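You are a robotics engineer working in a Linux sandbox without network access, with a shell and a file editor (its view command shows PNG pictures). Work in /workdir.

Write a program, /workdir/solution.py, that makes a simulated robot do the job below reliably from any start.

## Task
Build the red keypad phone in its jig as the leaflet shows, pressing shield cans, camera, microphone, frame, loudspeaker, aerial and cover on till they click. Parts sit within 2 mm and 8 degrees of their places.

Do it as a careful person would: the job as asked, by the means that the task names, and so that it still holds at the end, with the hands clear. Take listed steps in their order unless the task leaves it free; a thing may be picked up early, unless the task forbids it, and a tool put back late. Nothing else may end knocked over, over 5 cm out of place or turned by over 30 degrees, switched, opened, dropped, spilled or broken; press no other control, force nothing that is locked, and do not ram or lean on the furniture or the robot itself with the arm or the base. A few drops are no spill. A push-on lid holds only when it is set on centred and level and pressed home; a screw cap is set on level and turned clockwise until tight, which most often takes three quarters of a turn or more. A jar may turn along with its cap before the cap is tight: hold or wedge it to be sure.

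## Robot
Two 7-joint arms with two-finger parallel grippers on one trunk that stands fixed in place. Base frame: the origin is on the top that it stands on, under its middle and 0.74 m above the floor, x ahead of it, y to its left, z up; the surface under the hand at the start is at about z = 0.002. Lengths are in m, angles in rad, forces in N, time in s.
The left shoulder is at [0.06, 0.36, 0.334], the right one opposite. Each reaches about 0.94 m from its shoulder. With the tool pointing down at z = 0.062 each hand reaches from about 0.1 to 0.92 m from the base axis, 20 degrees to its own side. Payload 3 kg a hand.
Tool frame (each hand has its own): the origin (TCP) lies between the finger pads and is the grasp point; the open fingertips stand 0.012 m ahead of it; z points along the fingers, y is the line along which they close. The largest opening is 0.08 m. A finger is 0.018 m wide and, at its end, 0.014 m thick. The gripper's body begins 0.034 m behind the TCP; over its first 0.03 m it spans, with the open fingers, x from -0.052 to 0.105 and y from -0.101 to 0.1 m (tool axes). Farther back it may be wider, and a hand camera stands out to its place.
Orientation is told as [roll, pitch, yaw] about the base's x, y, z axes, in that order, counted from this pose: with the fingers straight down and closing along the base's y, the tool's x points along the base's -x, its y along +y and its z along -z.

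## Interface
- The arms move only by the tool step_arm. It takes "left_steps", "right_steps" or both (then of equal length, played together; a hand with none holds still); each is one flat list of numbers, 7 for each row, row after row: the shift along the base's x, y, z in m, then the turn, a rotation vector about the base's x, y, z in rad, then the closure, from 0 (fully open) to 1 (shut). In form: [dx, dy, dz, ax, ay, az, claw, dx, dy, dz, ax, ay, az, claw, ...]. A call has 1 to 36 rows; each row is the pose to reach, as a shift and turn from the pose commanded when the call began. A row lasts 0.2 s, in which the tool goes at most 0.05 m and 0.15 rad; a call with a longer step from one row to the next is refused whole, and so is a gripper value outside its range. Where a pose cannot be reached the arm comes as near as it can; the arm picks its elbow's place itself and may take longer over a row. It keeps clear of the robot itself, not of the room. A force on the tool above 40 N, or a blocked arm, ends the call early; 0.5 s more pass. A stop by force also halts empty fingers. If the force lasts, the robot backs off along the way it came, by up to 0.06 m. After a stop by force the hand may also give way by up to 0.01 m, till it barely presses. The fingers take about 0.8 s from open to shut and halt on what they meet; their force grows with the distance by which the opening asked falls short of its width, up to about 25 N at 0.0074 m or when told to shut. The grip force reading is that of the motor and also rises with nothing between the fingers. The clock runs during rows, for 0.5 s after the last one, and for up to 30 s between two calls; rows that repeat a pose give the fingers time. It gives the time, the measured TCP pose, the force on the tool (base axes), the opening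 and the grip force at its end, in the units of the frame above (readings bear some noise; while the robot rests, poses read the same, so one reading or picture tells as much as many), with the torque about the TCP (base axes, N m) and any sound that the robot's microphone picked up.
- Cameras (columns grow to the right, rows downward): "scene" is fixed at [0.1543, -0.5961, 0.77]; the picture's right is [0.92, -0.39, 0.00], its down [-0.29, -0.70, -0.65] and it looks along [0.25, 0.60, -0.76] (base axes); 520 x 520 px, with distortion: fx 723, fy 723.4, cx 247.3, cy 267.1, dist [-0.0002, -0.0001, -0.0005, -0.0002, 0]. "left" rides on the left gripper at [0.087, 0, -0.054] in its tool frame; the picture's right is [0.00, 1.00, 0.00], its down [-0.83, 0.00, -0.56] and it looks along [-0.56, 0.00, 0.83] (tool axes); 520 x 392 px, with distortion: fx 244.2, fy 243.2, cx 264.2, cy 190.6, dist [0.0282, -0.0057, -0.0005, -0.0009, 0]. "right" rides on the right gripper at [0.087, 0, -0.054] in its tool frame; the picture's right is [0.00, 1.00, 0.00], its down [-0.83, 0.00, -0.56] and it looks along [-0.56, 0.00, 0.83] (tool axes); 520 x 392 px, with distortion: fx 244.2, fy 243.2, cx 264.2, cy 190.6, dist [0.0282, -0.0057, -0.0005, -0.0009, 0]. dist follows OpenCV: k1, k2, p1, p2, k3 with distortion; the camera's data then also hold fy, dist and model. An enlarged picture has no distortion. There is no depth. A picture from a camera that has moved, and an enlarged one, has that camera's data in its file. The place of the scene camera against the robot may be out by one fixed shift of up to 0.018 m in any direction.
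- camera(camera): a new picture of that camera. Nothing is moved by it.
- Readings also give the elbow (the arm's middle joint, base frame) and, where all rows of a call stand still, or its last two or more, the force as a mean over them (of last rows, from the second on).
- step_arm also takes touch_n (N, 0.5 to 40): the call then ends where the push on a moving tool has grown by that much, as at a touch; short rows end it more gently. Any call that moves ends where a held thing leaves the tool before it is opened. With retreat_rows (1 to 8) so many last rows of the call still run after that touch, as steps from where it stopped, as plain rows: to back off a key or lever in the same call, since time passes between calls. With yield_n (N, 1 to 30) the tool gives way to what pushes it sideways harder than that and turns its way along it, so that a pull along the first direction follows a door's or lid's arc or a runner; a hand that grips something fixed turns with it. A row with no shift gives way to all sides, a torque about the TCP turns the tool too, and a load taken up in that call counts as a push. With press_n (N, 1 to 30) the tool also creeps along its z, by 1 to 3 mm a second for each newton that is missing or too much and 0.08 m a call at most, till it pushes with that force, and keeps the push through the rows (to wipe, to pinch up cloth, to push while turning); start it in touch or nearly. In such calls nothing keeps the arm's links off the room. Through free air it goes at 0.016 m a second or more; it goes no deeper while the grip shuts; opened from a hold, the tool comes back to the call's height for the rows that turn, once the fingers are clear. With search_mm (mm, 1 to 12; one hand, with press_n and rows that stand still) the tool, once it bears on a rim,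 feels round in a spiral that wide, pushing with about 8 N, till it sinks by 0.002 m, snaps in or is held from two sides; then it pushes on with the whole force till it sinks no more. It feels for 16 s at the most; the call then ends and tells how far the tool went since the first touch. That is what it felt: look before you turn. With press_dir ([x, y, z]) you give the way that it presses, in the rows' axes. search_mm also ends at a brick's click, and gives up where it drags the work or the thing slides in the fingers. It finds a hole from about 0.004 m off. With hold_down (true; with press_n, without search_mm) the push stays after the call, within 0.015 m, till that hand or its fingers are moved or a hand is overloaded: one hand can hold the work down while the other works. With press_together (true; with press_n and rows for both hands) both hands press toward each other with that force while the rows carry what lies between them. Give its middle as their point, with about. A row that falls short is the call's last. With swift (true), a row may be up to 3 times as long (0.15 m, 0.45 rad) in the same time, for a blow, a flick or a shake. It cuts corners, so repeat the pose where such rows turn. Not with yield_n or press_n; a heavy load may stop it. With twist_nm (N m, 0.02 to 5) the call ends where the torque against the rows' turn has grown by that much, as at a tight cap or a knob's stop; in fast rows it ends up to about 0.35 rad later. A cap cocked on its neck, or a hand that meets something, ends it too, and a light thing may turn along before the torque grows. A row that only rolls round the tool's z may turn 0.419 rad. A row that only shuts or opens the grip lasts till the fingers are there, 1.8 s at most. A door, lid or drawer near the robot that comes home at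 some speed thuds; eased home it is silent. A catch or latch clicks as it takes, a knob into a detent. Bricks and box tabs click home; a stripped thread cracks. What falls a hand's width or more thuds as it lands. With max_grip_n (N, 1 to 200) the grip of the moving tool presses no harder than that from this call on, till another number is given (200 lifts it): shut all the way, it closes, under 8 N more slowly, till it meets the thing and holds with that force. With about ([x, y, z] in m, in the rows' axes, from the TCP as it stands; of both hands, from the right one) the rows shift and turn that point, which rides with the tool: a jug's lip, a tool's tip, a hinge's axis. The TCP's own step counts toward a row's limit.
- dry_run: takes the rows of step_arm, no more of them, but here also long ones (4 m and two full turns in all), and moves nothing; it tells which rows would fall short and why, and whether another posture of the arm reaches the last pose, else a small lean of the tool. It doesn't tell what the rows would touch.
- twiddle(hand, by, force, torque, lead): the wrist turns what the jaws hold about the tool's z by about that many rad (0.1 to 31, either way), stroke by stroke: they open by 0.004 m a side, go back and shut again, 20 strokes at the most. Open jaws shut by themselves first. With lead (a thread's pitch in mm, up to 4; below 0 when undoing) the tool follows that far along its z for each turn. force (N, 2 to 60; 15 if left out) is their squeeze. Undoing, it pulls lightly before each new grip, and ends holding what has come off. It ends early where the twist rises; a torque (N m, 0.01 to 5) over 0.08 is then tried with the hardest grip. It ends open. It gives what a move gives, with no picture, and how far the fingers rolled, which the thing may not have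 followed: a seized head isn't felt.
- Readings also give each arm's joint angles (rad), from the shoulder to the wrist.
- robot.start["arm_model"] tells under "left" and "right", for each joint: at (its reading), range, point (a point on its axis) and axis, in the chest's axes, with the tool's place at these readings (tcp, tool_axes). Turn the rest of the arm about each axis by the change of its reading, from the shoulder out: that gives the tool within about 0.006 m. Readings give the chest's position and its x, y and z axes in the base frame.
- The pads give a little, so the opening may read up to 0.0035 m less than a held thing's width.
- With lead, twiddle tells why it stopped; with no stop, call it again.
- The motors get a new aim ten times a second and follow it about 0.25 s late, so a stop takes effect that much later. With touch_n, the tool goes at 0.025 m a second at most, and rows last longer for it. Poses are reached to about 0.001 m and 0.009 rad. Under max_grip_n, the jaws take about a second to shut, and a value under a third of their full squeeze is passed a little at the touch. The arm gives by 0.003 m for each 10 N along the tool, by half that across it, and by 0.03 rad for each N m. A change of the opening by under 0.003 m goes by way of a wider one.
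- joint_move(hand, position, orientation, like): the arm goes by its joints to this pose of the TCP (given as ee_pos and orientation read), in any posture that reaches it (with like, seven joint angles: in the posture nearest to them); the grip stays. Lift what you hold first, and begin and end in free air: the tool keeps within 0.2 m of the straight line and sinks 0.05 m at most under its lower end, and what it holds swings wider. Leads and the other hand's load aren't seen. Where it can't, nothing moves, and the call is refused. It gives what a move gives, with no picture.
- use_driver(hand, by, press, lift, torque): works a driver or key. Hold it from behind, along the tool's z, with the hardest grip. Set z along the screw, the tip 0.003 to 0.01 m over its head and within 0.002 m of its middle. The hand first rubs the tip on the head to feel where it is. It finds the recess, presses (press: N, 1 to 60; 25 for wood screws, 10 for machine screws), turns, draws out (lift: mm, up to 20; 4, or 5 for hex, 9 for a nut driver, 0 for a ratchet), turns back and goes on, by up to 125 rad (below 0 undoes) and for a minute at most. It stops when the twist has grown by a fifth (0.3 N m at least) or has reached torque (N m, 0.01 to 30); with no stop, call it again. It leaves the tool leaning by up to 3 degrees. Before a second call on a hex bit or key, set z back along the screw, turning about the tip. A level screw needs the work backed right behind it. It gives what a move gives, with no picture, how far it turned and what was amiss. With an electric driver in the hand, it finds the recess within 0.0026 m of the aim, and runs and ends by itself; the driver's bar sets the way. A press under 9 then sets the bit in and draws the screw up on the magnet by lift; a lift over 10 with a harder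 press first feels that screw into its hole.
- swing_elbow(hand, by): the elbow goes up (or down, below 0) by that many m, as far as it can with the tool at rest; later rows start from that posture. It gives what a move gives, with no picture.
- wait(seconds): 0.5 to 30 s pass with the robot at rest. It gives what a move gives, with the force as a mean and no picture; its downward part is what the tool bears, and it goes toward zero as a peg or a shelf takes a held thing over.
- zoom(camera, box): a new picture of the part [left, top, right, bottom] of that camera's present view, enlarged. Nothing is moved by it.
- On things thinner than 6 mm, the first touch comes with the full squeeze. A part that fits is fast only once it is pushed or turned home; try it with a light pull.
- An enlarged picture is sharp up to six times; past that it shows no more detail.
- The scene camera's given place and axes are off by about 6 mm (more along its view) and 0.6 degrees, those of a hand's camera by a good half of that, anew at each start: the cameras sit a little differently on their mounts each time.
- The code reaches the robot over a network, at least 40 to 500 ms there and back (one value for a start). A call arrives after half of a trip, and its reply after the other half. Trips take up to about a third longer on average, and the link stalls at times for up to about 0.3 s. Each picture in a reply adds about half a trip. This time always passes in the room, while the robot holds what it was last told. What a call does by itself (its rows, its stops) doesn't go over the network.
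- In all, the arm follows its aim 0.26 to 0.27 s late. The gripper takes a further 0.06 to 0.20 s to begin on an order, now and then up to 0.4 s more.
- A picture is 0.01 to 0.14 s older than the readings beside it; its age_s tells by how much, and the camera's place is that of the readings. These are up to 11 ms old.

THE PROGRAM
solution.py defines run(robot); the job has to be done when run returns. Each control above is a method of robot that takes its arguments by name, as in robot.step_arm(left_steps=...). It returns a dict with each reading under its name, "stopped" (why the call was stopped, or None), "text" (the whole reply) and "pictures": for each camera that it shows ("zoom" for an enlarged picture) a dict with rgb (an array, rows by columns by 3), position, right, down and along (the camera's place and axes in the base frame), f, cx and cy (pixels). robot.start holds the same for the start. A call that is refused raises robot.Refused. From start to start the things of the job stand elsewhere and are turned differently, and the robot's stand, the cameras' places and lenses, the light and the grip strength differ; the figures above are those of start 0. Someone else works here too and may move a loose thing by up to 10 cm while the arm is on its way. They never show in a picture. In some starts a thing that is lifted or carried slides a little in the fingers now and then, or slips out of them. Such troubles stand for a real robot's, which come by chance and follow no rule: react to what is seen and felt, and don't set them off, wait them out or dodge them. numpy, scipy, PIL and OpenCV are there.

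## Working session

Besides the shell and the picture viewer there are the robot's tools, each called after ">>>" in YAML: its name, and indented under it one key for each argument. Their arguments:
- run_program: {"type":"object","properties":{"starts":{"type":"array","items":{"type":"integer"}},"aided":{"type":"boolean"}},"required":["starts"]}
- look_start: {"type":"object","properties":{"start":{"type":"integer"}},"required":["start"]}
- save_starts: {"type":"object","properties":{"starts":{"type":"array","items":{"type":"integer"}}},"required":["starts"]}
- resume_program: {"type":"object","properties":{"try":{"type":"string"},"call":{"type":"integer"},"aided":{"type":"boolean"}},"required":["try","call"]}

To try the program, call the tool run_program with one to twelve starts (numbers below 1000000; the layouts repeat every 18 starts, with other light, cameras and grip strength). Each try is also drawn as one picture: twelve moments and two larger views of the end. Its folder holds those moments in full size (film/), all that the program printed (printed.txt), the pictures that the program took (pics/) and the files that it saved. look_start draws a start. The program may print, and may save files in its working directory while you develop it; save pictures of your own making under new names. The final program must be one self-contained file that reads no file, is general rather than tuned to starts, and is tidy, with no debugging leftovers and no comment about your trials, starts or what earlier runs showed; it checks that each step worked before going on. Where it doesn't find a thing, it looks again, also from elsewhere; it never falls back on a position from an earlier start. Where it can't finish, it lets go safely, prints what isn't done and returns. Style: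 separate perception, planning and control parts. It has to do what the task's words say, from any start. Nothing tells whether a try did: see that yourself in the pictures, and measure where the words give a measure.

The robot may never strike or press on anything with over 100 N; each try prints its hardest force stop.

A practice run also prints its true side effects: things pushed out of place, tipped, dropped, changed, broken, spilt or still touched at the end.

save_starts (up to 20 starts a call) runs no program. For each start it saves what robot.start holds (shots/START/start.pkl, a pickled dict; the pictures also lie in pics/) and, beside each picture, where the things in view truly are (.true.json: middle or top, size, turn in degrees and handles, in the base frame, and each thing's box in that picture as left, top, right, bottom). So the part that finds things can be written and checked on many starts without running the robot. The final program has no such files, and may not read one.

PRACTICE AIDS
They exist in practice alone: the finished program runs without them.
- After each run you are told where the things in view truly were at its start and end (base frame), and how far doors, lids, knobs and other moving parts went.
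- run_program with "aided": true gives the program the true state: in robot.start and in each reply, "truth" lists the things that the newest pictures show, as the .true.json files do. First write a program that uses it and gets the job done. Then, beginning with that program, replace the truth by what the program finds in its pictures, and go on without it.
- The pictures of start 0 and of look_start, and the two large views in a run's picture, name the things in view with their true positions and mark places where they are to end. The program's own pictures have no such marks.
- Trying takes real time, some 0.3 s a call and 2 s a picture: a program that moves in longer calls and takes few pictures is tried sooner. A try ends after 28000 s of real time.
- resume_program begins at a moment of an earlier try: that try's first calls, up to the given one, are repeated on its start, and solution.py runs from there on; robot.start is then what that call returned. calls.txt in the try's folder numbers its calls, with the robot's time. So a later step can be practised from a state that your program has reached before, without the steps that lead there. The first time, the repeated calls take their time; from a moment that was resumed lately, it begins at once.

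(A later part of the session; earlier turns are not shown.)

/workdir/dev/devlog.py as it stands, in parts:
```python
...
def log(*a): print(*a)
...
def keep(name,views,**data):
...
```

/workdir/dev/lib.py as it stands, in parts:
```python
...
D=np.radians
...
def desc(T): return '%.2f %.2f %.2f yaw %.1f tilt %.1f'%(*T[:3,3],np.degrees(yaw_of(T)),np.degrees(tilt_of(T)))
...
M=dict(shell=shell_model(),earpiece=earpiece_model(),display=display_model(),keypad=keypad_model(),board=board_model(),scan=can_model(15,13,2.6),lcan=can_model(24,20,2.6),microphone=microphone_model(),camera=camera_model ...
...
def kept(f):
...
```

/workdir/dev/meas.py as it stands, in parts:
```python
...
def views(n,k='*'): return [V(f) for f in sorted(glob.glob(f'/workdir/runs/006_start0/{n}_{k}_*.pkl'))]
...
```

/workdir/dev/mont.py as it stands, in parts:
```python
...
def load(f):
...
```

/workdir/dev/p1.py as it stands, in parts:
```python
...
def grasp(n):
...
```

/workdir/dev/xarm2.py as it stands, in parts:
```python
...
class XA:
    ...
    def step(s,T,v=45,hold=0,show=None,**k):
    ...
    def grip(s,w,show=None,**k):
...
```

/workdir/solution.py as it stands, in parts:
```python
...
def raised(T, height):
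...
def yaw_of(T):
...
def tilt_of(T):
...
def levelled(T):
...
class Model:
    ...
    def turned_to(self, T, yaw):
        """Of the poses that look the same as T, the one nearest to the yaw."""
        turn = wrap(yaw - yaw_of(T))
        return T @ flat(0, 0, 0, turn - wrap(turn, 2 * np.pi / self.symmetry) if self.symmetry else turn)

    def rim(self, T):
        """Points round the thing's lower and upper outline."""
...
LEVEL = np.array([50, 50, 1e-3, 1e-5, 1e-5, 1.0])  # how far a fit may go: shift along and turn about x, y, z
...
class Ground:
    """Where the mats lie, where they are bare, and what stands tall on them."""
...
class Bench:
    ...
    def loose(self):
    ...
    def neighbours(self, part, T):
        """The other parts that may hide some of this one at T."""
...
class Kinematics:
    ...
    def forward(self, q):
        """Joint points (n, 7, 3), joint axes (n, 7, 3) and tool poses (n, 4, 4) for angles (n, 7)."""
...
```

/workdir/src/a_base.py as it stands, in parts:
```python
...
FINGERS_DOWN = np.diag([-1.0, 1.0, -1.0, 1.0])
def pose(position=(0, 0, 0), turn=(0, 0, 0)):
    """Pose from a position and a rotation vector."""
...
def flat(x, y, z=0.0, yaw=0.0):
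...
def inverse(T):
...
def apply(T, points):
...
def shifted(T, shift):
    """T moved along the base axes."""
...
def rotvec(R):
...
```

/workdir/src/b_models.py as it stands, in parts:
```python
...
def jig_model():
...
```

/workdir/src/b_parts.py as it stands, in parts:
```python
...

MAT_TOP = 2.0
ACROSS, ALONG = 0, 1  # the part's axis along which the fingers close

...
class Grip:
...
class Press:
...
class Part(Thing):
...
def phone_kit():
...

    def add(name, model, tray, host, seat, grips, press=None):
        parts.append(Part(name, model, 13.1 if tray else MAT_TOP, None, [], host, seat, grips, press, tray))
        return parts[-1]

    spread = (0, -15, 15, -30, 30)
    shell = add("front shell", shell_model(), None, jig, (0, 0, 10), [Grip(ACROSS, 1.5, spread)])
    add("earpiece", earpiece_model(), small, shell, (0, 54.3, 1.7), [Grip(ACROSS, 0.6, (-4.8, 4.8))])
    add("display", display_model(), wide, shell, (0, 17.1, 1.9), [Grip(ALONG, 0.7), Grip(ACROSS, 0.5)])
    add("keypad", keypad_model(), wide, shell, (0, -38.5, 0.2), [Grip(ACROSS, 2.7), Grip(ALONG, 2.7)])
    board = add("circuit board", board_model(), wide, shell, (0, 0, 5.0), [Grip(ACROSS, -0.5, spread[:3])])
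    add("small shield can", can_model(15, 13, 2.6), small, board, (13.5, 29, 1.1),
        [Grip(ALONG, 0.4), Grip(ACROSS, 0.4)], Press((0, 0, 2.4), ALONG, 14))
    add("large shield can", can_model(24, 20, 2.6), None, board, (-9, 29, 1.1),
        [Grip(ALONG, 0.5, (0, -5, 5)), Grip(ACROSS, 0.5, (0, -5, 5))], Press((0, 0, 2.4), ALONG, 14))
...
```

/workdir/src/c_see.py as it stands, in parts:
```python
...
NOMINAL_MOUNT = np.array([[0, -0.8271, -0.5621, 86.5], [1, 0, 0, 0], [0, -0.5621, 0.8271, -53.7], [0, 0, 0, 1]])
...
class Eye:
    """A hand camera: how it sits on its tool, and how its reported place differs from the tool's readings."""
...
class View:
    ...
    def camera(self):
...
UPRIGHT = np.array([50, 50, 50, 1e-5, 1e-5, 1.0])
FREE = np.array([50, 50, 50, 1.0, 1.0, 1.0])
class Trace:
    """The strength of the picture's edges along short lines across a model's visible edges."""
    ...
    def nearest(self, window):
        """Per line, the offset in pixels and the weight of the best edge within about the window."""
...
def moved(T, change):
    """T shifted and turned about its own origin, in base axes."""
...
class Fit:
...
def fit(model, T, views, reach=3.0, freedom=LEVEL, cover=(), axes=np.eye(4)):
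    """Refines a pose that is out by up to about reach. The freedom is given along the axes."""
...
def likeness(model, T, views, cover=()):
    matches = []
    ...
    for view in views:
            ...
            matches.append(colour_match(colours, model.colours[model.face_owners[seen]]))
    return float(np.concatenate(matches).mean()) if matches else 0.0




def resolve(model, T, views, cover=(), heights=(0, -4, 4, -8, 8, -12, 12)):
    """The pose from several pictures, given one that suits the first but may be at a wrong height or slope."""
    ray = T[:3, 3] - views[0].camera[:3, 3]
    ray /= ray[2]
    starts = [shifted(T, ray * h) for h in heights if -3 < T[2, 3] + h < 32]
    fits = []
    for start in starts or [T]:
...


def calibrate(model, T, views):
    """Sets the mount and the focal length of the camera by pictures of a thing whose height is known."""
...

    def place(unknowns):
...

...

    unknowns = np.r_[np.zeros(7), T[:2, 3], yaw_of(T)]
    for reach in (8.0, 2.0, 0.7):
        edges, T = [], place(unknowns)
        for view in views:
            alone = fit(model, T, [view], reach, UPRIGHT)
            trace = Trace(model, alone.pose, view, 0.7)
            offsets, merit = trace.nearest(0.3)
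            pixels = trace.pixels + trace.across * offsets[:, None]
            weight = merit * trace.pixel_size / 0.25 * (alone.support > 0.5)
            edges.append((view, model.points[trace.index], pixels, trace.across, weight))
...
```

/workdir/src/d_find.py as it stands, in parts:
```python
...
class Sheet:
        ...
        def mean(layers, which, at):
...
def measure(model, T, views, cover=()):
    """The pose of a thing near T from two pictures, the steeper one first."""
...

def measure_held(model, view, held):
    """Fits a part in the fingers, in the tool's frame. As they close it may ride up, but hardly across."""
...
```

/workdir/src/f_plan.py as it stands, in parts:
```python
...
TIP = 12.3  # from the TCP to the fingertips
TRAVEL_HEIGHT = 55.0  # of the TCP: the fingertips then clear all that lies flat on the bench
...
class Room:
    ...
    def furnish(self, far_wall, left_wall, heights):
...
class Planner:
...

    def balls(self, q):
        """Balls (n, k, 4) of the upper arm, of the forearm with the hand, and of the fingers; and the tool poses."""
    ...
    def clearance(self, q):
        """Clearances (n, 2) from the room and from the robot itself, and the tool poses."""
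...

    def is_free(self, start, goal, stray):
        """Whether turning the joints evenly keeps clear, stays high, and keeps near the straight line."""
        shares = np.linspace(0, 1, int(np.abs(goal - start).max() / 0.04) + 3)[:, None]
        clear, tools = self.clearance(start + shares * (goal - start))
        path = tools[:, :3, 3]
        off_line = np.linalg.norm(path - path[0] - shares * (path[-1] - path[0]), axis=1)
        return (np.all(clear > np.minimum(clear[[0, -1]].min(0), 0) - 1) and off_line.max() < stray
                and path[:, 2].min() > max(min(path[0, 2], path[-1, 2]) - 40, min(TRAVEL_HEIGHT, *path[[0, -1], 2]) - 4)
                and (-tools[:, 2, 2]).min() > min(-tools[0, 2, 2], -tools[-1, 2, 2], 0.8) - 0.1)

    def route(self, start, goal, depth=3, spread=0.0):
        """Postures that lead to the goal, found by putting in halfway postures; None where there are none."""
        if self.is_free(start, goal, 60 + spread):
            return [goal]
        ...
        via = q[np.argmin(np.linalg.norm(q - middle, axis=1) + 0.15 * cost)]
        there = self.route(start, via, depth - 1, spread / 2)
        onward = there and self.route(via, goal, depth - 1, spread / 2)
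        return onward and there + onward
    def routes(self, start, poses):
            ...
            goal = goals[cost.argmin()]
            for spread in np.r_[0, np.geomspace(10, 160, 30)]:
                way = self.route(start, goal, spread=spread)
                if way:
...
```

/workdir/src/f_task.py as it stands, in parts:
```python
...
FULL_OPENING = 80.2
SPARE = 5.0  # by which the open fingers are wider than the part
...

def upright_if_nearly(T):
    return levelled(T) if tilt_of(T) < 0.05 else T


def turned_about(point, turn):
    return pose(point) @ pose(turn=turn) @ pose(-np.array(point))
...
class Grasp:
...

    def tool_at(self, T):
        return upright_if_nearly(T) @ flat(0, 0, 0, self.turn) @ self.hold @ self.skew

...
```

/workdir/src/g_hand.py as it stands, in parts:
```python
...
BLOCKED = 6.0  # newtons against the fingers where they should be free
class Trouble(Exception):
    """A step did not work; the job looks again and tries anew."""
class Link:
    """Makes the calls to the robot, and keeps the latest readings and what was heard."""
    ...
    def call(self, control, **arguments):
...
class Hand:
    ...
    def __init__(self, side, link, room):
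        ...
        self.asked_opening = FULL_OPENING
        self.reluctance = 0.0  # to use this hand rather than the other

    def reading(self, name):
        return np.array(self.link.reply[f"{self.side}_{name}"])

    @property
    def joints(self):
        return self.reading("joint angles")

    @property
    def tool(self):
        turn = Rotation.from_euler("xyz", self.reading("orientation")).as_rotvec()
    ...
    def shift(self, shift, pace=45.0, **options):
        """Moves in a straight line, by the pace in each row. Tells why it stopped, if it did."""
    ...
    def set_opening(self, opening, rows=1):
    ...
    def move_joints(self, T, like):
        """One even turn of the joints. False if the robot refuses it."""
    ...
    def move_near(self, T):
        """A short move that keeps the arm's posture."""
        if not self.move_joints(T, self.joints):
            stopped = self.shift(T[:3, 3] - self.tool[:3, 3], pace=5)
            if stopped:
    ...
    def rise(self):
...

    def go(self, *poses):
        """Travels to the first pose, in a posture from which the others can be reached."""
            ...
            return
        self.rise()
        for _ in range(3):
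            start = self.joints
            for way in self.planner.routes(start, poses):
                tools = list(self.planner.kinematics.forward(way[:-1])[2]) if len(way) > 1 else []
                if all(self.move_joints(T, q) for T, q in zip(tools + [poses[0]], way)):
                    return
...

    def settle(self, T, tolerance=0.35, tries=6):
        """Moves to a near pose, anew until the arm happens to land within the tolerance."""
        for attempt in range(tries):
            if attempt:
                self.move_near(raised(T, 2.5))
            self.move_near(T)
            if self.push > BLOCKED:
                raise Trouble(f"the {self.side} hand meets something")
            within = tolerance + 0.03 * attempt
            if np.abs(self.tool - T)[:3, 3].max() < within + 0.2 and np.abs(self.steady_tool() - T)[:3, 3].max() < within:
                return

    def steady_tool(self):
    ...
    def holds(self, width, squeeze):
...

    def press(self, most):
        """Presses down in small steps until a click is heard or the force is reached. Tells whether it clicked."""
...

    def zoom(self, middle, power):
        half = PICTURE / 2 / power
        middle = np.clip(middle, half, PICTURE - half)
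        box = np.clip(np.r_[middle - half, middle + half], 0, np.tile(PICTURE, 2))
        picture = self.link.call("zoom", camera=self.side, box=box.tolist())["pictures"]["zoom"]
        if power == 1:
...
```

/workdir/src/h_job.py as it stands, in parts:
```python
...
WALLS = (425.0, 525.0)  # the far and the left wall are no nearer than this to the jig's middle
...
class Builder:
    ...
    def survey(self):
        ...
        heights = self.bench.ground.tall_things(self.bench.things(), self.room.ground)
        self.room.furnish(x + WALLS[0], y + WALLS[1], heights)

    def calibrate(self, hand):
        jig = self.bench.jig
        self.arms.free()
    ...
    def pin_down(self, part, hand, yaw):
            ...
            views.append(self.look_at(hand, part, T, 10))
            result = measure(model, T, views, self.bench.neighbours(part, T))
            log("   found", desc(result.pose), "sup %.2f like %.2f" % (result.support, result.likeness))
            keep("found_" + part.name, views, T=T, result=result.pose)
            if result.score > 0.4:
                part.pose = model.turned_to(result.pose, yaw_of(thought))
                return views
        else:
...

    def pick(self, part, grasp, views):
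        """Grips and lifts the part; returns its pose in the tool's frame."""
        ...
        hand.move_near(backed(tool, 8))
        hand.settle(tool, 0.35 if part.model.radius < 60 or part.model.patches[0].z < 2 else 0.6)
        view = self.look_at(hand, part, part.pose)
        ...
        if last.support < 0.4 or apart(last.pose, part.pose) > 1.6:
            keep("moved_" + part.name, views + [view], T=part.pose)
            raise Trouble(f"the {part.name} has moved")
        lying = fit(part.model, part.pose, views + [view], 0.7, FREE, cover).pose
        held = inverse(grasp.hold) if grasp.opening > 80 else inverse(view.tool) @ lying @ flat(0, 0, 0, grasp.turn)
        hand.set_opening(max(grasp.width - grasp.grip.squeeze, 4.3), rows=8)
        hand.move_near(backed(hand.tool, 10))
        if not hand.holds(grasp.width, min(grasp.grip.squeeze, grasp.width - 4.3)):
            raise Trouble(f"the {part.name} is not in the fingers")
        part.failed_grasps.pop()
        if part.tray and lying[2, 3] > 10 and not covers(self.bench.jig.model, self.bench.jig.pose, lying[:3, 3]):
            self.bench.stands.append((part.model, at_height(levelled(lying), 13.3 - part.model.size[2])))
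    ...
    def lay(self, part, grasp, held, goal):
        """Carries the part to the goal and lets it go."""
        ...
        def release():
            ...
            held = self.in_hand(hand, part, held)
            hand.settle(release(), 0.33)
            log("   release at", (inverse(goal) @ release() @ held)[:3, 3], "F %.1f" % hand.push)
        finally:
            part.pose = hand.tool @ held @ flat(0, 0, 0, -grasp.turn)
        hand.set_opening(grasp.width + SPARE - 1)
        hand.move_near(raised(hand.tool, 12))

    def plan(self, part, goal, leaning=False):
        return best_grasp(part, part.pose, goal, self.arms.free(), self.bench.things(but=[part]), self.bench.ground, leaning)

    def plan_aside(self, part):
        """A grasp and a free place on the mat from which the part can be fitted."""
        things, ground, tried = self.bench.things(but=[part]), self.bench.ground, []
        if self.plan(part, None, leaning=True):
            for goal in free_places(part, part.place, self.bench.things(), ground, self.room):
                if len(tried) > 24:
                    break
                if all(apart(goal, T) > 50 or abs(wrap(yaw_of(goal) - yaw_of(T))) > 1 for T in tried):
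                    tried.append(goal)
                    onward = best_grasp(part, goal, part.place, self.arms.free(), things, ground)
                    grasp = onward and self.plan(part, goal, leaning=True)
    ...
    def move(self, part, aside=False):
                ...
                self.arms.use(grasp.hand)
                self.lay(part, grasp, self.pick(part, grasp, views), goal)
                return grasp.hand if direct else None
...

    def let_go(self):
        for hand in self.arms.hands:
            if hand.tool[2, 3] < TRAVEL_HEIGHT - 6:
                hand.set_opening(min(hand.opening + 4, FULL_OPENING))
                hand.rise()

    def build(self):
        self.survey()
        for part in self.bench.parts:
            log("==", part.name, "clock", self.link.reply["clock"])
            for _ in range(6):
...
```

```bash
cd /workdir && python - <<'EOF'
s=open('src/c_see.py').read()
s=s.replace('''    return float(np.concatenate(matches).mean()) if matches else 0.0




def resolve''','''    return float(np.concatenate(matches).mean()) if matches else 0.0


def along_sight(T, view, rise):
    """T moved along the line of sight until it is higher by the rise."""
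    ray = T[:3, 3] - view.camera[:3, 3]
    return shifted(T, ray * rise / ray[2])


def resolve''')
s=s.replace('''    ray = T[:3, 3] - views[0].camera[:3, 3]
    ray /= ray[2]
    starts = [shifted(T, ray * h) for h in heights if -3 < T[2, 3] + h < 32]
''','''    starts = [along_sight(T, views[0], h) for h in heights if -3 < T[2, 3] + h < 32]
''')
s=s.replace('''    for reach in (8.0, 2.0, 0.7):
        edges, T = [], place(unknowns)
        for view in views:
            alone = fit(model, T, [view], reach, UPRIGHT)
''','''    for reach, rises in ((8.0, (0, -2.5, 2.5, -5, 5, -7.5, 7.5)), (2.0, (0, -1.5, 1.5)), (0.7, (0,))):
        edges, T = [], place(unknowns)
        for view in views:
            alone = max((fit(model, along_sight(T, view, rise), [view], reach, UPRIGHT) for rise in rises),
                        key=lambda f: f.support)
''')
s=s.replace("(alone.support > 0.5)","(alone.support > 0.55)")
open('src/c_see.py','w').write(s)
EOF
cat > tmp/t.py <<'EOF'
exec(open('/workdir/dev/lib.py').read())
R='runs/028_start0/'
jig=jig_model(); T=flat(315.07,19.81,2,D(-90))
for f in ('001_calibration_right.pkl','002_calibration_left.pkl'):
    c=kept(R+f); e=Eye()
    for v in c['views']: v.eye=e
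    t=time.time(); r=calibrate(jig,shifted(T,(2,-2,0)),c['views']); d=inverse(NOMINAL_MOUNT)@e.mount
    print(f,desc(r.pose),r.support,d[:3,3],1000*rotvec(d),e.focal_gain,time.time()-t)
    for v in c['views']:
        r=fit(jig,T,[v],2,UPRIGHT); print('   ',desc(v.tool@FINGERS_DOWN),'|',desc(r.pose),'%.2f'%r.support)
for f,m in (('003_found_front_shell','shell'),('007_found_earpiece','earpiece'),('011_found_display','display'),('023_found_display','display')):
    d=kept(R+f+'.pkl')
    for v in d['views']: v.eye=e
    r=fit(M[m],d['result'],d['views'],1.5,FREE); print(' ',m,desc(r.pose),'%.2f'%r.support,[desc(fit(M[m],d['result'],[v],1.5,UPRIGHT).pose) for v in d['views']])
EOF
python tmp/t.py
```

```text
001_calibration_right.pkl 315.01 20.10 2.00 yaw -90.0 tilt 0.0 0.7979504046118899 [ 2.57 -1.23 -0.61] [ 3.91 -3.72 -0.52] 1.0035239907782718 2.813234567642212
    317.12 11.59 72.90 yaw -81.5 tilt 0.0 | 315.09 20.07 1.87 yaw -89.9 tilt 0.0 0.77
    352.65 -18.55 163.29 yaw -47.1 tilt 0.0 | 314.88 20.13 2.00 yaw -90.0 tilt 0.0 0.85
    325.24 19.24 72.69 yaw -12.6 tilt 0.0 | 314.98 20.14 1.97 yaw -90.0 tilt 0.0 0.81
    365.74 41.53 163.13 yaw 21.7 tilt 0.0 | 314.90 20.00 2.29 yaw -89.9 tilt 0.0 0.87
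    321.19 29.16 73.23 yaw 56.2 tilt 0.0 | 315.08 19.98 1.97 yaw -90.0 tilt 0.0 0.76
    315.31 75.52 163.76 yaw 90.7 tilt 0.0 | 314.95 20.16 1.92 yaw -89.9 tilt 0.0 0.84
    310.19 29.44 73.19 yaw 125.1 tilt 0.0 | 315.05 20.23 2.23 yaw -89.9 tilt 0.0 0.77
    265.58 40.06 163.39 yaw 159.5 tilt 0.0 | 314.97 20.06 2.29 yaw -90.0 tilt 0.0 0.88
    305.90 18.91 72.98 yaw -166.4 tilt 0.0 | 315.04 19.98 1.88 yaw -90.0 tilt 0.0 0.79
002_calibration_left.pkl 315.18 19.96 2.00 yaw -90.0 tilt 0.0 0.8088511190463142 [ 0.21  0.94 -5.12] [0.25 0.49 4.46] 1.0025638091611884 2.822108507156372
    305.32 21.68 73.07 yaw 169.2 tilt 0.0 | 314.86 19.83 2.05 yaw -90.0 tilt 0.0 0.81
    265.25 -1.45 163.71 yaw -156.2 tilt 0.0 | 314.62 19.87 1.26 yaw -90.0 tilt 0.0 0.87
    309.77 11.68 72.99 yaw -122.0 tilt 0.0 | 314.99 19.91 2.03 yaw -90.0 tilt 0.0 0.81
    317.18 -33.47 163.49 yaw -87.4 tilt 0.0 | 315.27 20.22 2.15 yaw -90.0 tilt 0.0 0.87
    321.65 12.39 72.58 yaw -53.0 tilt 0.0 | 315.30 20.05 2.09 yaw -90.0 tilt 0.0 0.81
    366.20 2.07 163.08 yaw -18.6 tilt 0.0 | 315.01 19.83 2.02 yaw -90.0 tilt 0.0 0.88
    323.85 22.63 72.97 yaw 15.6 tilt 0.0 | 314.99 19.92 2.12 yaw -90.0 tilt 0.0 0.83
    350.13 61.89 163.38 yaw 50.2 tilt 0.0 | 315.28 20.09 1.67 yaw -89.9 tilt 0.0 0.86
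    316.32 29.79 73.09 yaw 84.6 tilt 0.0 | 315.37 19.93 1.93 yaw -90.1 tilt 0.0 0.79
  shell 536.38 316.06 1.77 yaw -115.2 tilt 0.5 0.78 ['536.46 316.06 1.76 yaw -115.2 tilt 0.5', '536.10 316.13 2.05 yaw -115.2 tilt 0.5']
  earpiece 330.08 -62.04 13.72 yaw -91.2 tilt 2.5 0.90 ['330.04 -62.05 13.60 yaw -91.2 tilt 2.2', '329.49 -61.98 13.03 yaw -91.3 tilt 2.2']
  display 266.82 240.20 13.87 yaw -118.2 tilt 0.3 0.87 ['266.85 240.12 13.35 yaw -118.2 tilt 0.3', '266.32 239.69 13.13 yaw -118.3 tilt 0.3']
  display 267.17 240.54 13.65 yaw -118.4 tilt 0.3 0.90 ['267.17 240.52 13.30 yaw -118.4 tilt 0.1', '266.90 240.09 13.18 yaw -118.4 tilt 0.1']
```

```bash
cd /workdir && cat > tmp/t.py <<'EOF'
exec(open('/workdir/dev/lib.py').read())
R='runs/028_start0/'
jig=jig_model(); T0=flat(315.07,19.81,2,D(-90))
for f in ('001_calibration_right.pkl','002_calibration_left.pkl'):
    c=kept(R+f); e=Eye()
    for v in c['views']: v.eye=e
    r=calibrate(jig,T0,c['views']); T=r.pose; E=[]
    for i,v in enumerate(c['views']):
        al=fit(jig,T,[v],.7,UPRIGHT); t=Trace(jig,al.pose,v,.7); o,w=t.nearest(.3); k=(w>.5)
        E.append((v,jig.points[t.index][k],(t.pixels+t.across*o[:,None])[k],t.across[k],t.pixel_size,jig.owners[t.index][k]))
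    def res(u,mask,plate=False):
        u=u*mask
        mount=e.mount@pose(u[:3],u[3:6]/1000); TT=moved(T,np.r_[u[6:8],0,0,0,u[8]/1000]); out=[]
        for i,(v,P,px,ac,ps,ow) in enumerate(E):
            L=apply(inverse(shifted(v.tool,np.r_[u[12+2*i:14+2*i],0])@mount),apply(TT,P)); n=L[:,:2]/L[:,2:]
            n=n*(1+u[11]/1000*np.sum(n**2,1,keepdims=True))*[1,1+u[10]/1000]*(e.focal_gain+u[9]/1000)
            out.append(np.sum((n*v.focal+v.centre-px)*ac,1)*ps*np.where(ow==0,1,0.0 if plate else 1))
        return np.concatenate(out+[u[12:]*1.0])
    for plate in (0,1):
      for name,on in (('base',[]),('aspect',[10]),('k1',[11]),('both',[10,11]),('views',list(range(12,30)))):
        mask=np.zeros(30); mask[:10]=1; mask[on]=1
        s=least_squares(res,np.zeros(30),args=(mask,plate),loss='soft_l1',f_scale=.15)
        print(name,'cost %.2f'%s.cost,s.x[:6],'focal %.4f'%(e.focal_gain+s.x[9]/1000),s.x[10:12],s.x[12:] if name=='views' else '')
EOF
python tmp/t.py; cat runs/028_start0/pics/098_zoom.json
```

```text
base cost 39.84 [-0.01 -0.02  0.07 -0.07  0.09 -0.09] focal 1.0031 [0.25 0.56] 
aspect cost 39.58 [ 0.   -0.07  0.16 -0.23 -0.02  0.02] focal 1.0022 [0.85 3.15] 
k1 cost 39.78 [-0.01  0.    0.02  0.08  0.04 -0.07] focal 1.0031 [1.66 1.24] 
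both cost 39.50 [ 0.01 -0.04  0.11 -0.05 -0.06  0.03] focal 1.0021 [0.9  1.48] 
views cost 35.36 [-0.2   0.06  0.21  0.42  1.36 -0.91] focal 1.0022 [-3.16  4.09] [-0.12 -0.    0.14 -0.06  0.02 -0.06 -0.02  0.11 -0.1   0.08  0.05 -0.   -0.03 -0.24  0.17  0.01 -0.06  0.08]
base cost 13.47 [ 0.13  0.03 -0.01  0.29 -0.71  0.18] focal 1.0039 [0.26 0.53] 
aspect cost 13.25 [ 0.14 -0.02  0.1   0.07 -0.83  0.3 ] focal 1.0028 [ 0.91 -1.16] 
k1 cost 13.27 [ 0.15  0.09 -0.13  0.62 -0.88  0.27] focal 1.0039 [-1.28  2.59] 
both cost 12.90 [ 0.18  0.04 -0.03  0.47 -1.07  0.42] focal 1.0025 [1.23 3.49] 
views cost 9.16 [ 0.12  0.14  0.03  0.89 -0.42 -0.28] focal 1.0037 [ 3.04 -2.32] [-0.16 -0.    0.15 -0.04  0.17 -0.08 -0.05  0.09 -0.15  0.07  0.04 -0.06 -0.07 -0.2   0.17  0.04 -0.04  0.15]
base cost 45.29 [ 0.04  0.01  0.06  0.08 -0.22  0.06] focal 1.0023 [-0.26 -0.19] 
aspect cost 43.43 [-0.08 -0.1   0.37 -0.31  0.57 -0.5 ] focal 0.9992 [ 2.44 -0.49] 
k1 cost 45.22 [ 0.04  0.04  0.    0.28 -0.25  0.07] focal 1.0022 [-0.18  1.52] 
both cost 43.29 [-0.08 -0.06  0.29 -0.04  0.52 -0.48] focal 0.9991 [2.45 2.08] 
views cost 32.37 [ 0.26  0.07  1.14  0.66 -1.87  1.36] focal 0.9949 [9.53 9.64] [ 0.34  0.11 -0.02 -0.06  0.26  0.06 -0.19 -0.43 -0.24 -0.03  0.28  0.04 -0.02  0.02  0.01  0.02 -0.28  0.01]
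base cost 17.68 [ 0.12  0.1  -0.05  0.46 -0.91  0.55] focal 1.0028 [0.48 0.3 ] 
aspect cost 16.47 [-0.05 -0.01  0.27  0.01  0.18 -0.13] focal 0.9998 [ 2.36 -0.32] 
k1 cost 17.68 [ 0.12  0.1  -0.04  0.44 -0.91  0.55] focal 1.0028 [-1.14 -0.14] 
both cost 16.43 [-0.06  0.02  0.22  0.17  0.24 -0.17] focal 0.9997 [2.41 1.22] 
views cost 9.10 [ 0.28  0.07  0.9   0.58 -1.84  0.93] focal 0.9962 [-7.03 -6.4 ] [ 0.5   0.12 -0.01 -0.08  0.21  0.07 -0.12 -0.42 -0.21 -0.07  0.32  0.05 -0.12  0.    0.06  0.02 -0.28  0.05]
{"position": [0.5038, 0.3306, 0.2071], "right": [0.4293, 0.9031, -0.0025], "down": [0.7484, -0.3542, 0.5609], "along": [0.5056, -0.2426, -0.8279], "f": 421.7, "cx": 268.0, "cy": 325.1, "age_s": 0.04}
```

```bash
cd /workdir
python - <<'EOF'
import json,glob
for f in sorted(glob.glob('/workdir/runs/028_start0/pics/0[0-4]*_zoom.json')):
    d=json.load(open(f)); print(f[-13:-5],d['position'],d['along'],d['age_s'])
EOF
```

```text
007_zoom [0.2488, 0.1441, 0.3402] [0.1748, 0.0014, -0.9846] 0.042
008_zoom [0.2489, 0.1442, 0.3402] [0.1749, 0.0009, -0.9846] 0.032
009_zoom [0.2489, 0.1443, 0.3402] [0.1749, 0.0006, -0.9846] 0.036
010_zoom [0.2489, 0.1443, 0.3402] [0.175, 0.0004, -0.9846] 0.026
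011_zoom [0.2489, 0.1444, 0.3403] [0.175, 0.0004, -0.9846] 0.04
014_zoom [0.4447, -0.009, 0.3397] [0.175, 0.0002, -0.9846] 0.04
015_zoom [0.4446, -0.0089, 0.3397] [0.1752, -0.0, -0.9845] 0.02
016_zoom [0.4446, -0.0089, 0.3397] [0.1756, -0.0003, -0.9845] 0.044
017_zoom [0.4446, -0.0089, 0.3397] [0.1758, -0.0004, -0.9844] 0.024
018_zoom [0.4446, -0.0089, 0.3397] [0.1758, -0.0004, -0.9844] 0.038
020_zoom [0.4445, 0.2708, 0.3396] [0.1748, -0.0002, -0.9846] 0.025
021_zoom [0.4445, 0.2708, 0.3396] [0.1747, 0.0005, -0.9847] 0.038
022_zoom [0.4445, 0.2709, 0.3396] [0.1746, 0.0008, -0.9847] 0.038
023_zoom [0.4445, 0.2709, 0.3396] [0.1745, 0.0009, -0.9847] 0.019
024_zoom [0.4445, 0.2709, 0.3397] [0.1745, 0.001, -0.9847] 0.032
026_zoom [0.2444, 0.2699, 0.3397] [0.1778, 0.0037, -0.984] 0.03
027_zoom [0.2445, 0.2699, 0.3398] [0.1775, 0.0036, -0.9841] 0.043
028_zoom [0.2444, 0.27, 0.3398] [0.1772, 0.0034, -0.9841] 0.034
029_zoom [0.2444, 0.27, 0.3398] [0.1771, 0.0033, -0.9842] 0.014
031_zoom [0.2444, 0.27, 0.3397] [0.1769, 0.0033, -0.9842] 0.037
036_zoom [0.2463, -0.2885, 0.3404] [0.1765, 0.0018, -0.9843] 0.026
037_zoom [0.2463, -0.2886, 0.3403] [0.1763, 0.0009, -0.9844] 0.03
038_zoom [0.2463, -0.2886, 0.3403] [0.176, 0.0003, -0.9844] 0.044
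039_zoom [0.2463, -0.2887, 0.3403] [0.176, 0.0003, -0.9844] 0.034
040_zoom [0.2463, -0.2887, 0.3403] [0.176, 0.0003, -0.9844] 0.014
042_zoom [0.4467, -0.2891, 0.3408] [0.1755, 0.0044, -0.9845] 0.044
043_zoom [0.4465, -0.2892, 0.3408] [0.1761, 0.0044, -0.9844] 0.034
044_zoom [0.4466, -0.2892, 0.3408] [0.1765, 0.0044, -0.9843] 0.015
045_zoom [0.4467, -0.2892, 0.3408] [0.1767, 0.0044, -0.9843] 0.028
046_zoom [0.4467, -0.2892, 0.3408] [0.1768, 0.0044, -0.9842] 0.025
```

```bash
cd /workdir && tail -3 runs/031_start0/calls.txt; head -2 runs/031_start0/calls.txt; python - <<'EOF'
import re
def sub(f,a,b,n=1):
    s=open(f).read(); assert a in s,(f,a); open(f,'w').write(s.replace(a,b) if n==0 else s.replace(a,b,n))
# planner: comfortable margins
sub('src/f_plan.py','''    def is_free(self, start, goal, stray):
        """Whether turning the joints evenly keeps clear, stays high, and keeps near the straight line."""
        shares = np.linspace(0, 1, int(np.abs(goal - start).max() / 0.04) + 3)[:, None]
        clear, tools = self.clearance(start + shares * (goal - start))
        path = tools[:, :3, 3]
        off_line = np.linalg.norm(path - path[0] - shares * (path[-1] - path[0]), axis=1)
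        return (np.all(clear > np.minimum(clear[[0, -1]].min(0), 0) - 1) and off_line.max() < stray
''','''    def is_free(self, start, goal, stray, berth):
        """Whether turning the joints evenly keeps clear, stays high, and keeps near the straight line.

        Away from its ends, the way gives the room a berth.
        """
        turn = np.abs(goal - start).max()
        shares = np.linspace(0, 1, int(turn / 0.025) + 3)[:, None]
        clear, tools = self.clearance(start + shares * (goal - start))
        path = tools[:, :3, 3]
        off_line = np.linalg.norm(path - path[0] - shares * (path[-1] - path[0]), axis=1)
        wanted = np.minimum(clear[0] + 2 * berth * turn * shares, clear[-1] + 2 * berth * turn * (1 - shares))
        return (np.all(clear > np.minimum(wanted, [berth, 0]) - 1) and off_line.max() < stray
''')
sub('src/f_plan.py','''    def route(self, start, goal, depth=3, spread=0.0):''','''    def route(self, start, goal, spread, berth, depth=3):''')
sub('src/f_plan.py','self.is_free(start, goal, 60 + spread)','self.is_free(start, goal, 60 + spread, berth)')
sub('src/f_plan.py','''        there = self.route(start, via, depth - 1, spread / 2)
        onward = there and self.route(via, goal, depth - 1, spread / 2)''','''        there = self.route(start, via, spread / 2, berth, depth - 1)
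        onward = there and self.route(via, goal, spread / 2, berth, depth - 1)''')
sub('src/f_plan.py','''            for spread in np.r_[0, np.geomspace(10, 160, 30)]:
                way = self.route(start, goal, spread=spread)''','''            for berth, spread in itertools.product((20, 0), np.r_[0, np.geomspace(10, 160, 24)]):
                way = self.route(start, goal, spread, berth)''')
sub('src/f_plan.py','''    def balls(self, q):''','''    def carry(self, points=()):
        """Takes account of a load, given by points in the tool's frame."""
        self.load = np.array([(*point, 5) for point in points]).reshape(-1, 4)

    def balls(self, q):''')
# levelling belongs to measuring
sub('src/f_task.py','''def upright_if_nearly(T):
    return levelled(T) if tilt_of(T) < 0.05 else T


''','')
sub('src/f_task.py','return upright_if_nearly(T) @ flat','return T @ flat')
sub('src/d_find.py','''def measure_held(''','''def laid_flat(model, T, views, levels, cover=()):
    """A pose that is level but for noise, fitted as level, and on one of the levels if it is near that."""
    if tilt_of(T) > max(0.025, 0.7 / model.radius):
        return T
    T = fit(model, levelled(T), views, 0.7, UPRIGHT, cover).pose
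    rise = min(np.array(levels) - T[2, 3], key=abs)
    return fit(model, along_sight(T, views[-1], rise), views[-1:], 0.7, LEVEL, cover).pose if abs(rise) < 1 else T


def measure_held(''')
sub('src/b_parts.py','''MAT_TOP = 2.0
''','''TABLE_TOP, MAT_TOP, TRAY_TOP = 0.0, 2.0, 6.0
''')
sub('src/b_parts.py','''    def add(name, model, tray, host, seat, grips, press=None):
        parts.append(Part(name, model, 13.1 if tray else MAT_TOP, None, [], host, seat, grips, press, tray))''','''    def add(name, model, tray, host, seat, grips, press=None, on_stand=13.1):
        parts.append(Part(name, model, on_stand if tray else MAT_TOP, None, [], host, seat, grips, press, tray))''')
sub('src/b_parts.py','''[Grip(ALONG, 0.4), Grip(ACROSS, 0.4)], Press((0, 0, 2.4), ALONG, 14))''','''[Grip(ALONG, 0.4), Grip(ACROSS, 0.4)], Press((0, 0, 2.4), ALONG, 14), on_stand=11.3)''')

# hand
sub('src/g_hand.py','''        self.reluctance = 0.0  # to use this hand rather than the other
''','''        self.reluctance = 0.0  # to use this hand rather than the other
        self.swaying = False
''')
sub('src/g_hand.py','''    def go(self, *poses):''','''    def follow(self, start, goal, T, splits=3):
        """Turns the joints evenly to the goal, where the tool is at T. What is refused whole is tried in halves."""
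        if self.move_joints(T, goal):
            return True
        middle = (start + goal) / 2
        halfway = self.planner.kinematics.forward(middle)[2][0]
        return splits and self.follow(start, middle, halfway, splits - 1) and self.follow(middle, goal, T, splits - 1)

    def go(self, *poses):''')
sub('src/g_hand.py','''        self.rise()
        for _ in range(3):''','''        self.rise()
        self.swaying = True
        for _ in range(3):''')
sub('src/g_hand.py','''all(self.move_joints(T, q) for T, q in zip(tools + [poses[0]], way))''','''all(self.follow(self.joints, q, T) for T, q in zip(tools + [poses[0]], way))''')
sub('src/g_hand.py','''    def settle(self, T, tolerance=0.35, tries=6):
        """Moves to a near pose, anew until the arm happens to land within the tolerance."""
        for attempt in range(tries):
            if attempt:
                self.move_near(raised(T, 2.5))
            self.move_near(T)
            if self.push > BLOCKED:
                raise Trouble(f"the {self.side} hand meets something")
            within = tolerance + 0.03 * attempt
            if np.abs(self.tool - T)[:3, 3].max() < within + 0.2 and np.abs(self.steady_tool() - T)[:3, 3].max() < within:
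                return
''','''    def settle(self, T, sideways, upward):
        """Moves to a near pose, anew until the arm happens to land within the tolerances."""
        for attempt in range(7):
            if attempt:
                self.move_near(raised(T, 2.5))
            self.move_near(T)
            if self.push > BLOCKED:
                raise Trouble(f"the {self.side} hand meets something")
            within = np.array([sideways, sideways, upward]) + 0.03 * attempt
            if np.all(np.abs(self.tool - T)[:3, 3] < within + 0.2) and np.all(np.abs(self.steady_tool() - T)[:3, 3] < within):
                return
''')
sub('src/g_hand.py','''    def zoom(self, middle, power):
''','''    def zoom(self, middle, power):
        if self.swaying:
            self.link.call("wait", seconds=0.5)
            self.swaying = False
''')
sub('src/g_hand.py','''        if not self.move_joints(T, self.joints):
''','''        self.swaying = False
        if not self.move_joints(T, self.joints):
''')
sub('src/g_hand.py','''    def press(self, most):''','''    def let_go(self):
        """Whatever went before: sets down what the fingers hold, and rises."""
        if len(self.planner.load) and self.reading("grasp_force") > 1.5:
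            self.shift((0, 0, TIP - self.tool[2, 3]), pace=4, touch_n=3)
        self.planner.carry()
        if self.tool[2, 3] < TRAVEL_HEIGHT - 6:
            self.set_opening(min(self.opening + 4, FULL_OPENING))
            self.shift((0, 0, TRAVEL_HEIGHT - self.tool[2, 3]), pace=10)

    def press(self, most):''')

# job
sub('src/h_job.py','''            result = measure(model, T, views, self.bench.neighbours(part, T))
''','''            cover = self.bench.neighbours(part, T)
            result = measure(model, T, views, cover)
''')
sub('src/h_job.py','''                part.pose = model.turned_to(result.pose, yaw_of(thought))
''','''                T = laid_flat(model, result.pose, views, (part.rest, TABLE_TOP, MAT_TOP, TRAY_TOP), cover)
                part.pose = model.turned_to(T, yaw_of(thought))
''')
sub('src/h_job.py','''        hand.settle(tool, 0.35 if part.model.radius < 60 or part.model.patches[0].z < 2 else 0.6)''','''        hand.settle(tool, 0.6, 0.3 if part.model.patches[0].z < 4.2 else 0.6)''')
sub('src/h_job.py','''        lying = fit(part.model, part.pose, views + [view], 0.7, FREE, cover).pose
''','''        lying = last.pose
''')
sub('src/h_job.py','''    def pick(self, part, grasp, views):''','''    def pick(self, part, grasp):''')
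sub('src/h_job.py','''keep("moved_" + part.name, views + [view], T=part.pose)''','''keep("moved_" + part.name, [view], T=part.pose)''')
sub('src/h_job.py','''        part.failed_grasps.pop()
        if part.tray''','''        hand.planner.carry(part.model.rim(held)[::4])
        if part.tray''')
sub('src/h_job.py','''            hand.settle(release(), 0.33)
''','''            hand.settle(release(), 0.3, 0.5)
''')
sub('src/h_job.py','''        hand.set_opening(grasp.width + SPARE - 1)
        hand.move_near(raised(hand.tool, 12))
''','''        hand.set_opening(grasp.width + SPARE - 1)
        hand.planner.carry()
        hand.move_near(raised(hand.tool, 12))

    def carry(self, part, grasp, goal):
        """Takes the part to the goal. If that fails while it is still in the fingers, it is laid back."""
        origin = part.pose @ flat(0, 0, 0, grasp.turn)
        held = self.pick(part, grasp)
        try:
            self.lay(part, grasp, held, goal)
        except Trouble:
            if grasp.hand.holds(grasp.width, grasp.squeeze):
                self.lay(part, grasp, held, origin)
            raise
        part.failed_grasps.pop()
''')
sub('src/h_job.py','''self.lay(part, grasp, self.pick(part, grasp, views), goal)''','''self.carry(part, grasp, goal)''')
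sub('src/h_job.py','''hand.set_opening(max(grasp.width - grasp.grip.squeeze, 4.3), rows=8)''','''hand.set_opening(grasp.width - grasp.squeeze, rows=8)''')
sub('src/h_job.py','''hand.holds(grasp.width, min(grasp.grip.squeeze, grasp.width - 4.3))''','''hand.holds(grasp.width, grasp.squeeze)''')
sub('src/f_task.py','''    def tool_at(self, T):''','''    @property
    def squeeze(self):
        """By how much the opening asked for falls short of the width; the fingers are never told to shut."""
        return min(self.grip.squeeze, self.width - 4.3)

    def tool_at(self, T):''')
s=open('src/h_job.py').read()
a=s.index("    def let_go(self):")
s=s[:a]+'''    def attempt(self, step, *arguments):
        """Runs a step. If it runs into trouble, the hands let go and the result is None."""
        try:
            return step(*arguments)
        except Trouble as trouble:
            print(trouble)
            for hand in self.arms.hands:
                hand.let_go()
            return None

    def build(self):
        for part in self.bench.loose():
            log("==", part.name, "clock", self.link.reply["clock"])
            if not any(self.attempt(self.install, part) for _ in range(6)):
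                return

    def finish(self):
        for hand in self.arms.hands:
            self.attempt(self.arms.park, hand)
        missing = [part.name for part in self.bench.loose()]
        print("Not fitted: " + ", ".join(missing) if missing else "The phone is built.")
        log("sounds", self.link.sounds, "clock", self.link.reply["clock"])


def run(robot):
    builder = Builder(robot)
    if builder.attempt(builder.survey):
        builder.build()
    builder.finish()
'''
s=s.replace('''        self.room.furnish(x + WALLS[0], y + WALLS[1], heights)

    def calibrate''','''        self.room.furnish(x + WALLS[0], y + WALLS[1], heights)
        return True

    def calibrate''')
open('src/h_job.py','w').write(s)
EOF
cat > dev/devrun.py <<'EOF'

# ---- dev only: checkpoints and resuming ----
import copy, zlib
RESUME = None
_calls = [0]
_call = Link.call
def _counted(self, control, **a):
    r = _call(self, control, **a); _calls[0] += 1
    if r.get('heard'): log('      heard', r['heard'], 'at call', _calls[0], control)
    if r.get('stopped'): log('      stopped', r['stopped'], 'at call', _calls[0], control)
    for t in r.get('truth') or []: TRUTH[t['name']] = t
    return r
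TRUTH = {}
Link.call = _counted
_install = Builder.install
def _save(b):
    things = [b.bench.jig, *b.bench.trays, *b.bench.parts]
    g = b.bench.ground
    st = dict(calls=_calls[0], start={k: v for k, v in b.start.items() if k != 'pictures'}, sounds=b.link.sounds,
              reply={k: v for k, v in b.link.reply.items() if k != 'pictures'},
              things={t.name: {k: v for k, v in vars(t).items() if k in ('pose', 'leads', 'fitted', 'failed_grasps', 'stand')} for t in things},
              stands=[([t.name for t in things if t.model is m][0], T) for m, T in b.bench.stands],
              ground=(g.blue, g.green, g.blue_mat, g.green_mat), room=(b.room.far_wall, b.room.left_wall, b.room.heights.astype('f4')),
              hands=[dict(eye=vars(h.eye), other=h.planner.other, asked_opening=h.asked_opening, reluctance=h.reluctance, unfit=h in b.arms.unfit) for h in b.arms.hands])
    open('state_%04d.pk' % _calls[0], 'wb').write(zlib.compress(pickle.dumps(st), 1))
def _saving(self, part):
    _save(self); log(' -- try', part.name, 'call', _calls[0], 'real %.0f' % (time.time() - _t0))
    return _install(self, part)
Builder.install = _saving
_init = Builder.__init__
def _keeping(self, robot):
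    _init(self, robot); self.start = robot.start
Builder.__init__ = _keeping
_t0 = time.time()
def restore(path, robot=None):
    st = pickle.loads(zlib.decompress(open(path, 'rb').read()))
    class R: start = st['start']
    b = Builder(R); b.link.robot = robot; b.link.reply = st['reply']; b.link.sounds = st['sounds']; _calls[0] = st['calls']
    things = {t.name: t for t in [b.bench.jig, *b.bench.trays, *b.bench.parts]}
    for n, d in st['things'].items(): vars(things[n]).update(d)
    b.bench.stands = [(things[n].model, T) for n, T in st['stands']]
    g = b.bench.ground = Ground([]) if False else Ground.__new__(Ground)
    g.points = np.dstack([np.moveaxis(np.indices(g.SHAPE), 0, -1) * g.CELL + g.CORNER, np.full(g.SHAPE, MAT_TOP)])
    g.blue, g.green, g.blue_mat, g.green_mat = st['ground']; b.room.furnish(*st['room'])
    for h, d in zip(b.arms.hands, st['hands']):
        vars(h.eye).update(d['eye']); h.planner.other = d['other']; h.asked_opening = d['asked_opening']; h.reluctance = d['reluctance']
        if d['unfit']: b.arms.unfit.append(h)
    return b
_run = run
def run(robot):
    if not RESUME: return _run(robot)
    b = restore(RESUME, robot); b.build(); b.finish()
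EOF
cat > dev/build.sh <<'EOF'
#!/bin/bash
# dev/build.sh [extra.py] : src + dev helpers + extras -> solution.py.  R=runs/NNN_startK/state_CALL.pk dev/build.sh resumes from that checkpoint
cd /workdir; cat src/[a-z]_*.py dev/devlog.py dev/devrun.py "$@" > solution.py
if [ -n "$R" ]; then echo "RESUME = '/workdir/$R'" >> solution.py; fi
python -m py_compile solution.py; python -m pyflakes solution.py 2>/dev/null | grep -v redefinition | head
EOF
dev/build.sh
```

```text
174 186.5 s joint_move
175 189.3 s joint_move
176 192.6 s joint_move
1 1.6 s step_arm
2 3.2 s step_arm
```

>>> run_program:
  starts: [0]
  aided: true

```text
start 0: the program ran to its end; ended at 381 s after 376 calls; force stops 0; side effects: none; picture: runs/032_start0/film.png
truly, at the start (base frame, m): front shell middle [0.536, 0.316, 0.006], turned -115.0 degrees; keypad middle [0.234, 0.167, 0.015], turned -111.0 degrees; display middle [0.267, 0.24, 0.015], turned -118.0 degrees; earpiece middle [0.33, -0.062, 0.015], turned -91.0 degrees; circuit board middle [0.3, 0.315, 0.015], turned -112.0 degrees; vibration motor middle [0.282, -0.153, 0.015], turned -91.0 degrees; earphone jack middle [0.281, -0.197, 0.016], turned -91.0 degrees; torch module middle [0.236, -0.058, 0.016], turned -91.0 degrees; sim card middle [0.233, -0.184, 0.013], turned -91.0 degrees; phone battery middle [0.421, -0.309, 0.006], turned 176.0 degrees; large shield can middle [0.353, -0.278, 0.003], turned -134.0 degrees; small shield can middle [0.328, -0.156, 0.012], turned -91.0 degrees; phone camera middle [0.327, -0.198, 0.016], turned -91.0 degrees; microphone middle [0.284, -0.057, 0.014], turned -91.0 degrees; inner frame middle [0.44, 0.156, 0.005], turned -2.0 degrees; round loudspeaker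 middle [0.283, -0.103, 0.016], turned -91.0 degrees
truly, at the end (base frame, m): front shell middle [0.315, 0.02, 0.016], turned -90.0 degrees; circuit board middle [0.316, 0.02, 0.019], turned -90.0 degrees; torch module middle [0.236, -0.058, 0.016], turned -91.0 degrees; phone battery middle [0.421, -0.309, 0.006], turned 176.0 degrees; large shield can middle [0.353, -0.278, 0.003], turned -134.0 degrees; small shield can middle [0.345, 0.006, 0.02], turned -90.0 degrees; inner frame middle [0.44, 0.156, 0.005], turned -2.0 degrees; microscope head middle [0.315, -0.735, 0.054], turned -6.0 degrees; gooseneck light middle [0.275, -0.454, 0.048], turned -90.0 degrees; microscope base middle [0.345, -0.595, 0.019], turned -90.0 degrees; pillar middle [0.395, -0.445, 0.086], turned -90.0 degrees; gooseneck light middle [0.335, -0.454, 0.048], turned -90.0 degrees
- try large shield can call 333 real 273
  plan large shield can 352.18 -277.01 2.00 yaw -135.0 tilt 0.0 direct ('left', 1, 'cost 4.2 open 25 turn 0', '-5.00 0.00 12.80 yaw 0.0 tilt 0.0')
   steep ['0.68', '0.18', '0.15'] -0.25 1.30 -0.00 yaw -178.7 tilt 0.0
   found 353.28 -277.56 1.20 yaw -133.8 tilt 5.5 sup 0.93 like 1.00
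  plan large shield can 353.28 -277.56 1.20 yaw -133.8 tilt 5.5 aside None
there is no way to grip the large shield can
 -- try large shield can call 340 real 279
  plan large shield can 353.28 -277.56 1.20 yaw -133.8 tilt 5.5 aside None
   steep ['0.74', '0.16', '0.16'] 0.02 0.14 0.01 yaw 179.6 tilt 5.5
   found 353.29 -277.44 1.49 yaw -133.7 tilt 6.0 sup 0.93 like 0.99
  plan large shield can 353.29 -277.44 1.49 yaw -133.7 tilt 6.0 aside None
there is no way to grip the large shield can
 -- try large shield can call 346 real 284
  plan large shield can 353.29 -277.44 1.49 yaw -133.7 tilt 6.0 aside None
   steep ['0.74', '0.15', '0.15'] 0.31 0.48 0.06 yaw 179.5 tilt 6.0
   found 353.47 -277.77 1.15 yaw -133.7 tilt 6.0 sup 0.95 like 0.98
  plan large shield can 353.47 -277.77 1.15 yaw -133.7 tilt 6.0 aside None
there is no way to grip the large shield can
 -- try large shield can call 352 real 289
  plan large shield can 353.47 -277.77 1.15 yaw -133.7 tilt 6.0 aside None
   steep ['0.75', '0.16', '0.15'] 0.21 -0.03 0.01 yaw 179.6 tilt 6.0
   found 353.31 -277.55 1.36 yaw -133.6 tilt 6.0 sup 0.85 like 0.99
  plan large shield can 353.31 -277.55 1.36 yaw -133.6 tilt 6.0 aside None
there is no way to grip the large shield can
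 -- try large shield can call 358 real 294
  plan large shield can 353.31 -277.55 1.36 yaw -133.6 tilt 6.0 aside None
   steep ['0.74', '0.16', '0.16'] 0.05 0.19 0.02 yaw 179.5 tilt 6.0
   found 353.31 -277.56 1.39 yaw -133.8 tilt 5.8 sup 0.88 like 0.99
  plan large shield can 353.31 -277.56 1.39 yaw -133.8 tilt 5.8 aside None
there is no way to grip the large shield can
 -- try large shield can call 364 real 298
  plan large shield can 353.31 -277.56 1.39 yaw -133.8 tilt 5.8 aside None
   steep ['0.74', '0.15', '0.13'] -0.06 0.18 0.01 yaw 179.7 tilt 5.8
   found 353.41 -277.48 1.40 yaw -133.8 tilt 5.8 sup 0.89 like 0.99
  plan large shield can 353.41 -277.48 1.40 yaw -133.8 tilt 5.8 aside None
there is no way to grip the large shield can
Not fitted: large shield can, microphone, camera, inner frame, aerial, vibration motor, loudspeaker, SIM card, torch, earphone jack, battery, back cover
sounds ['snap'] clock 381.0
```

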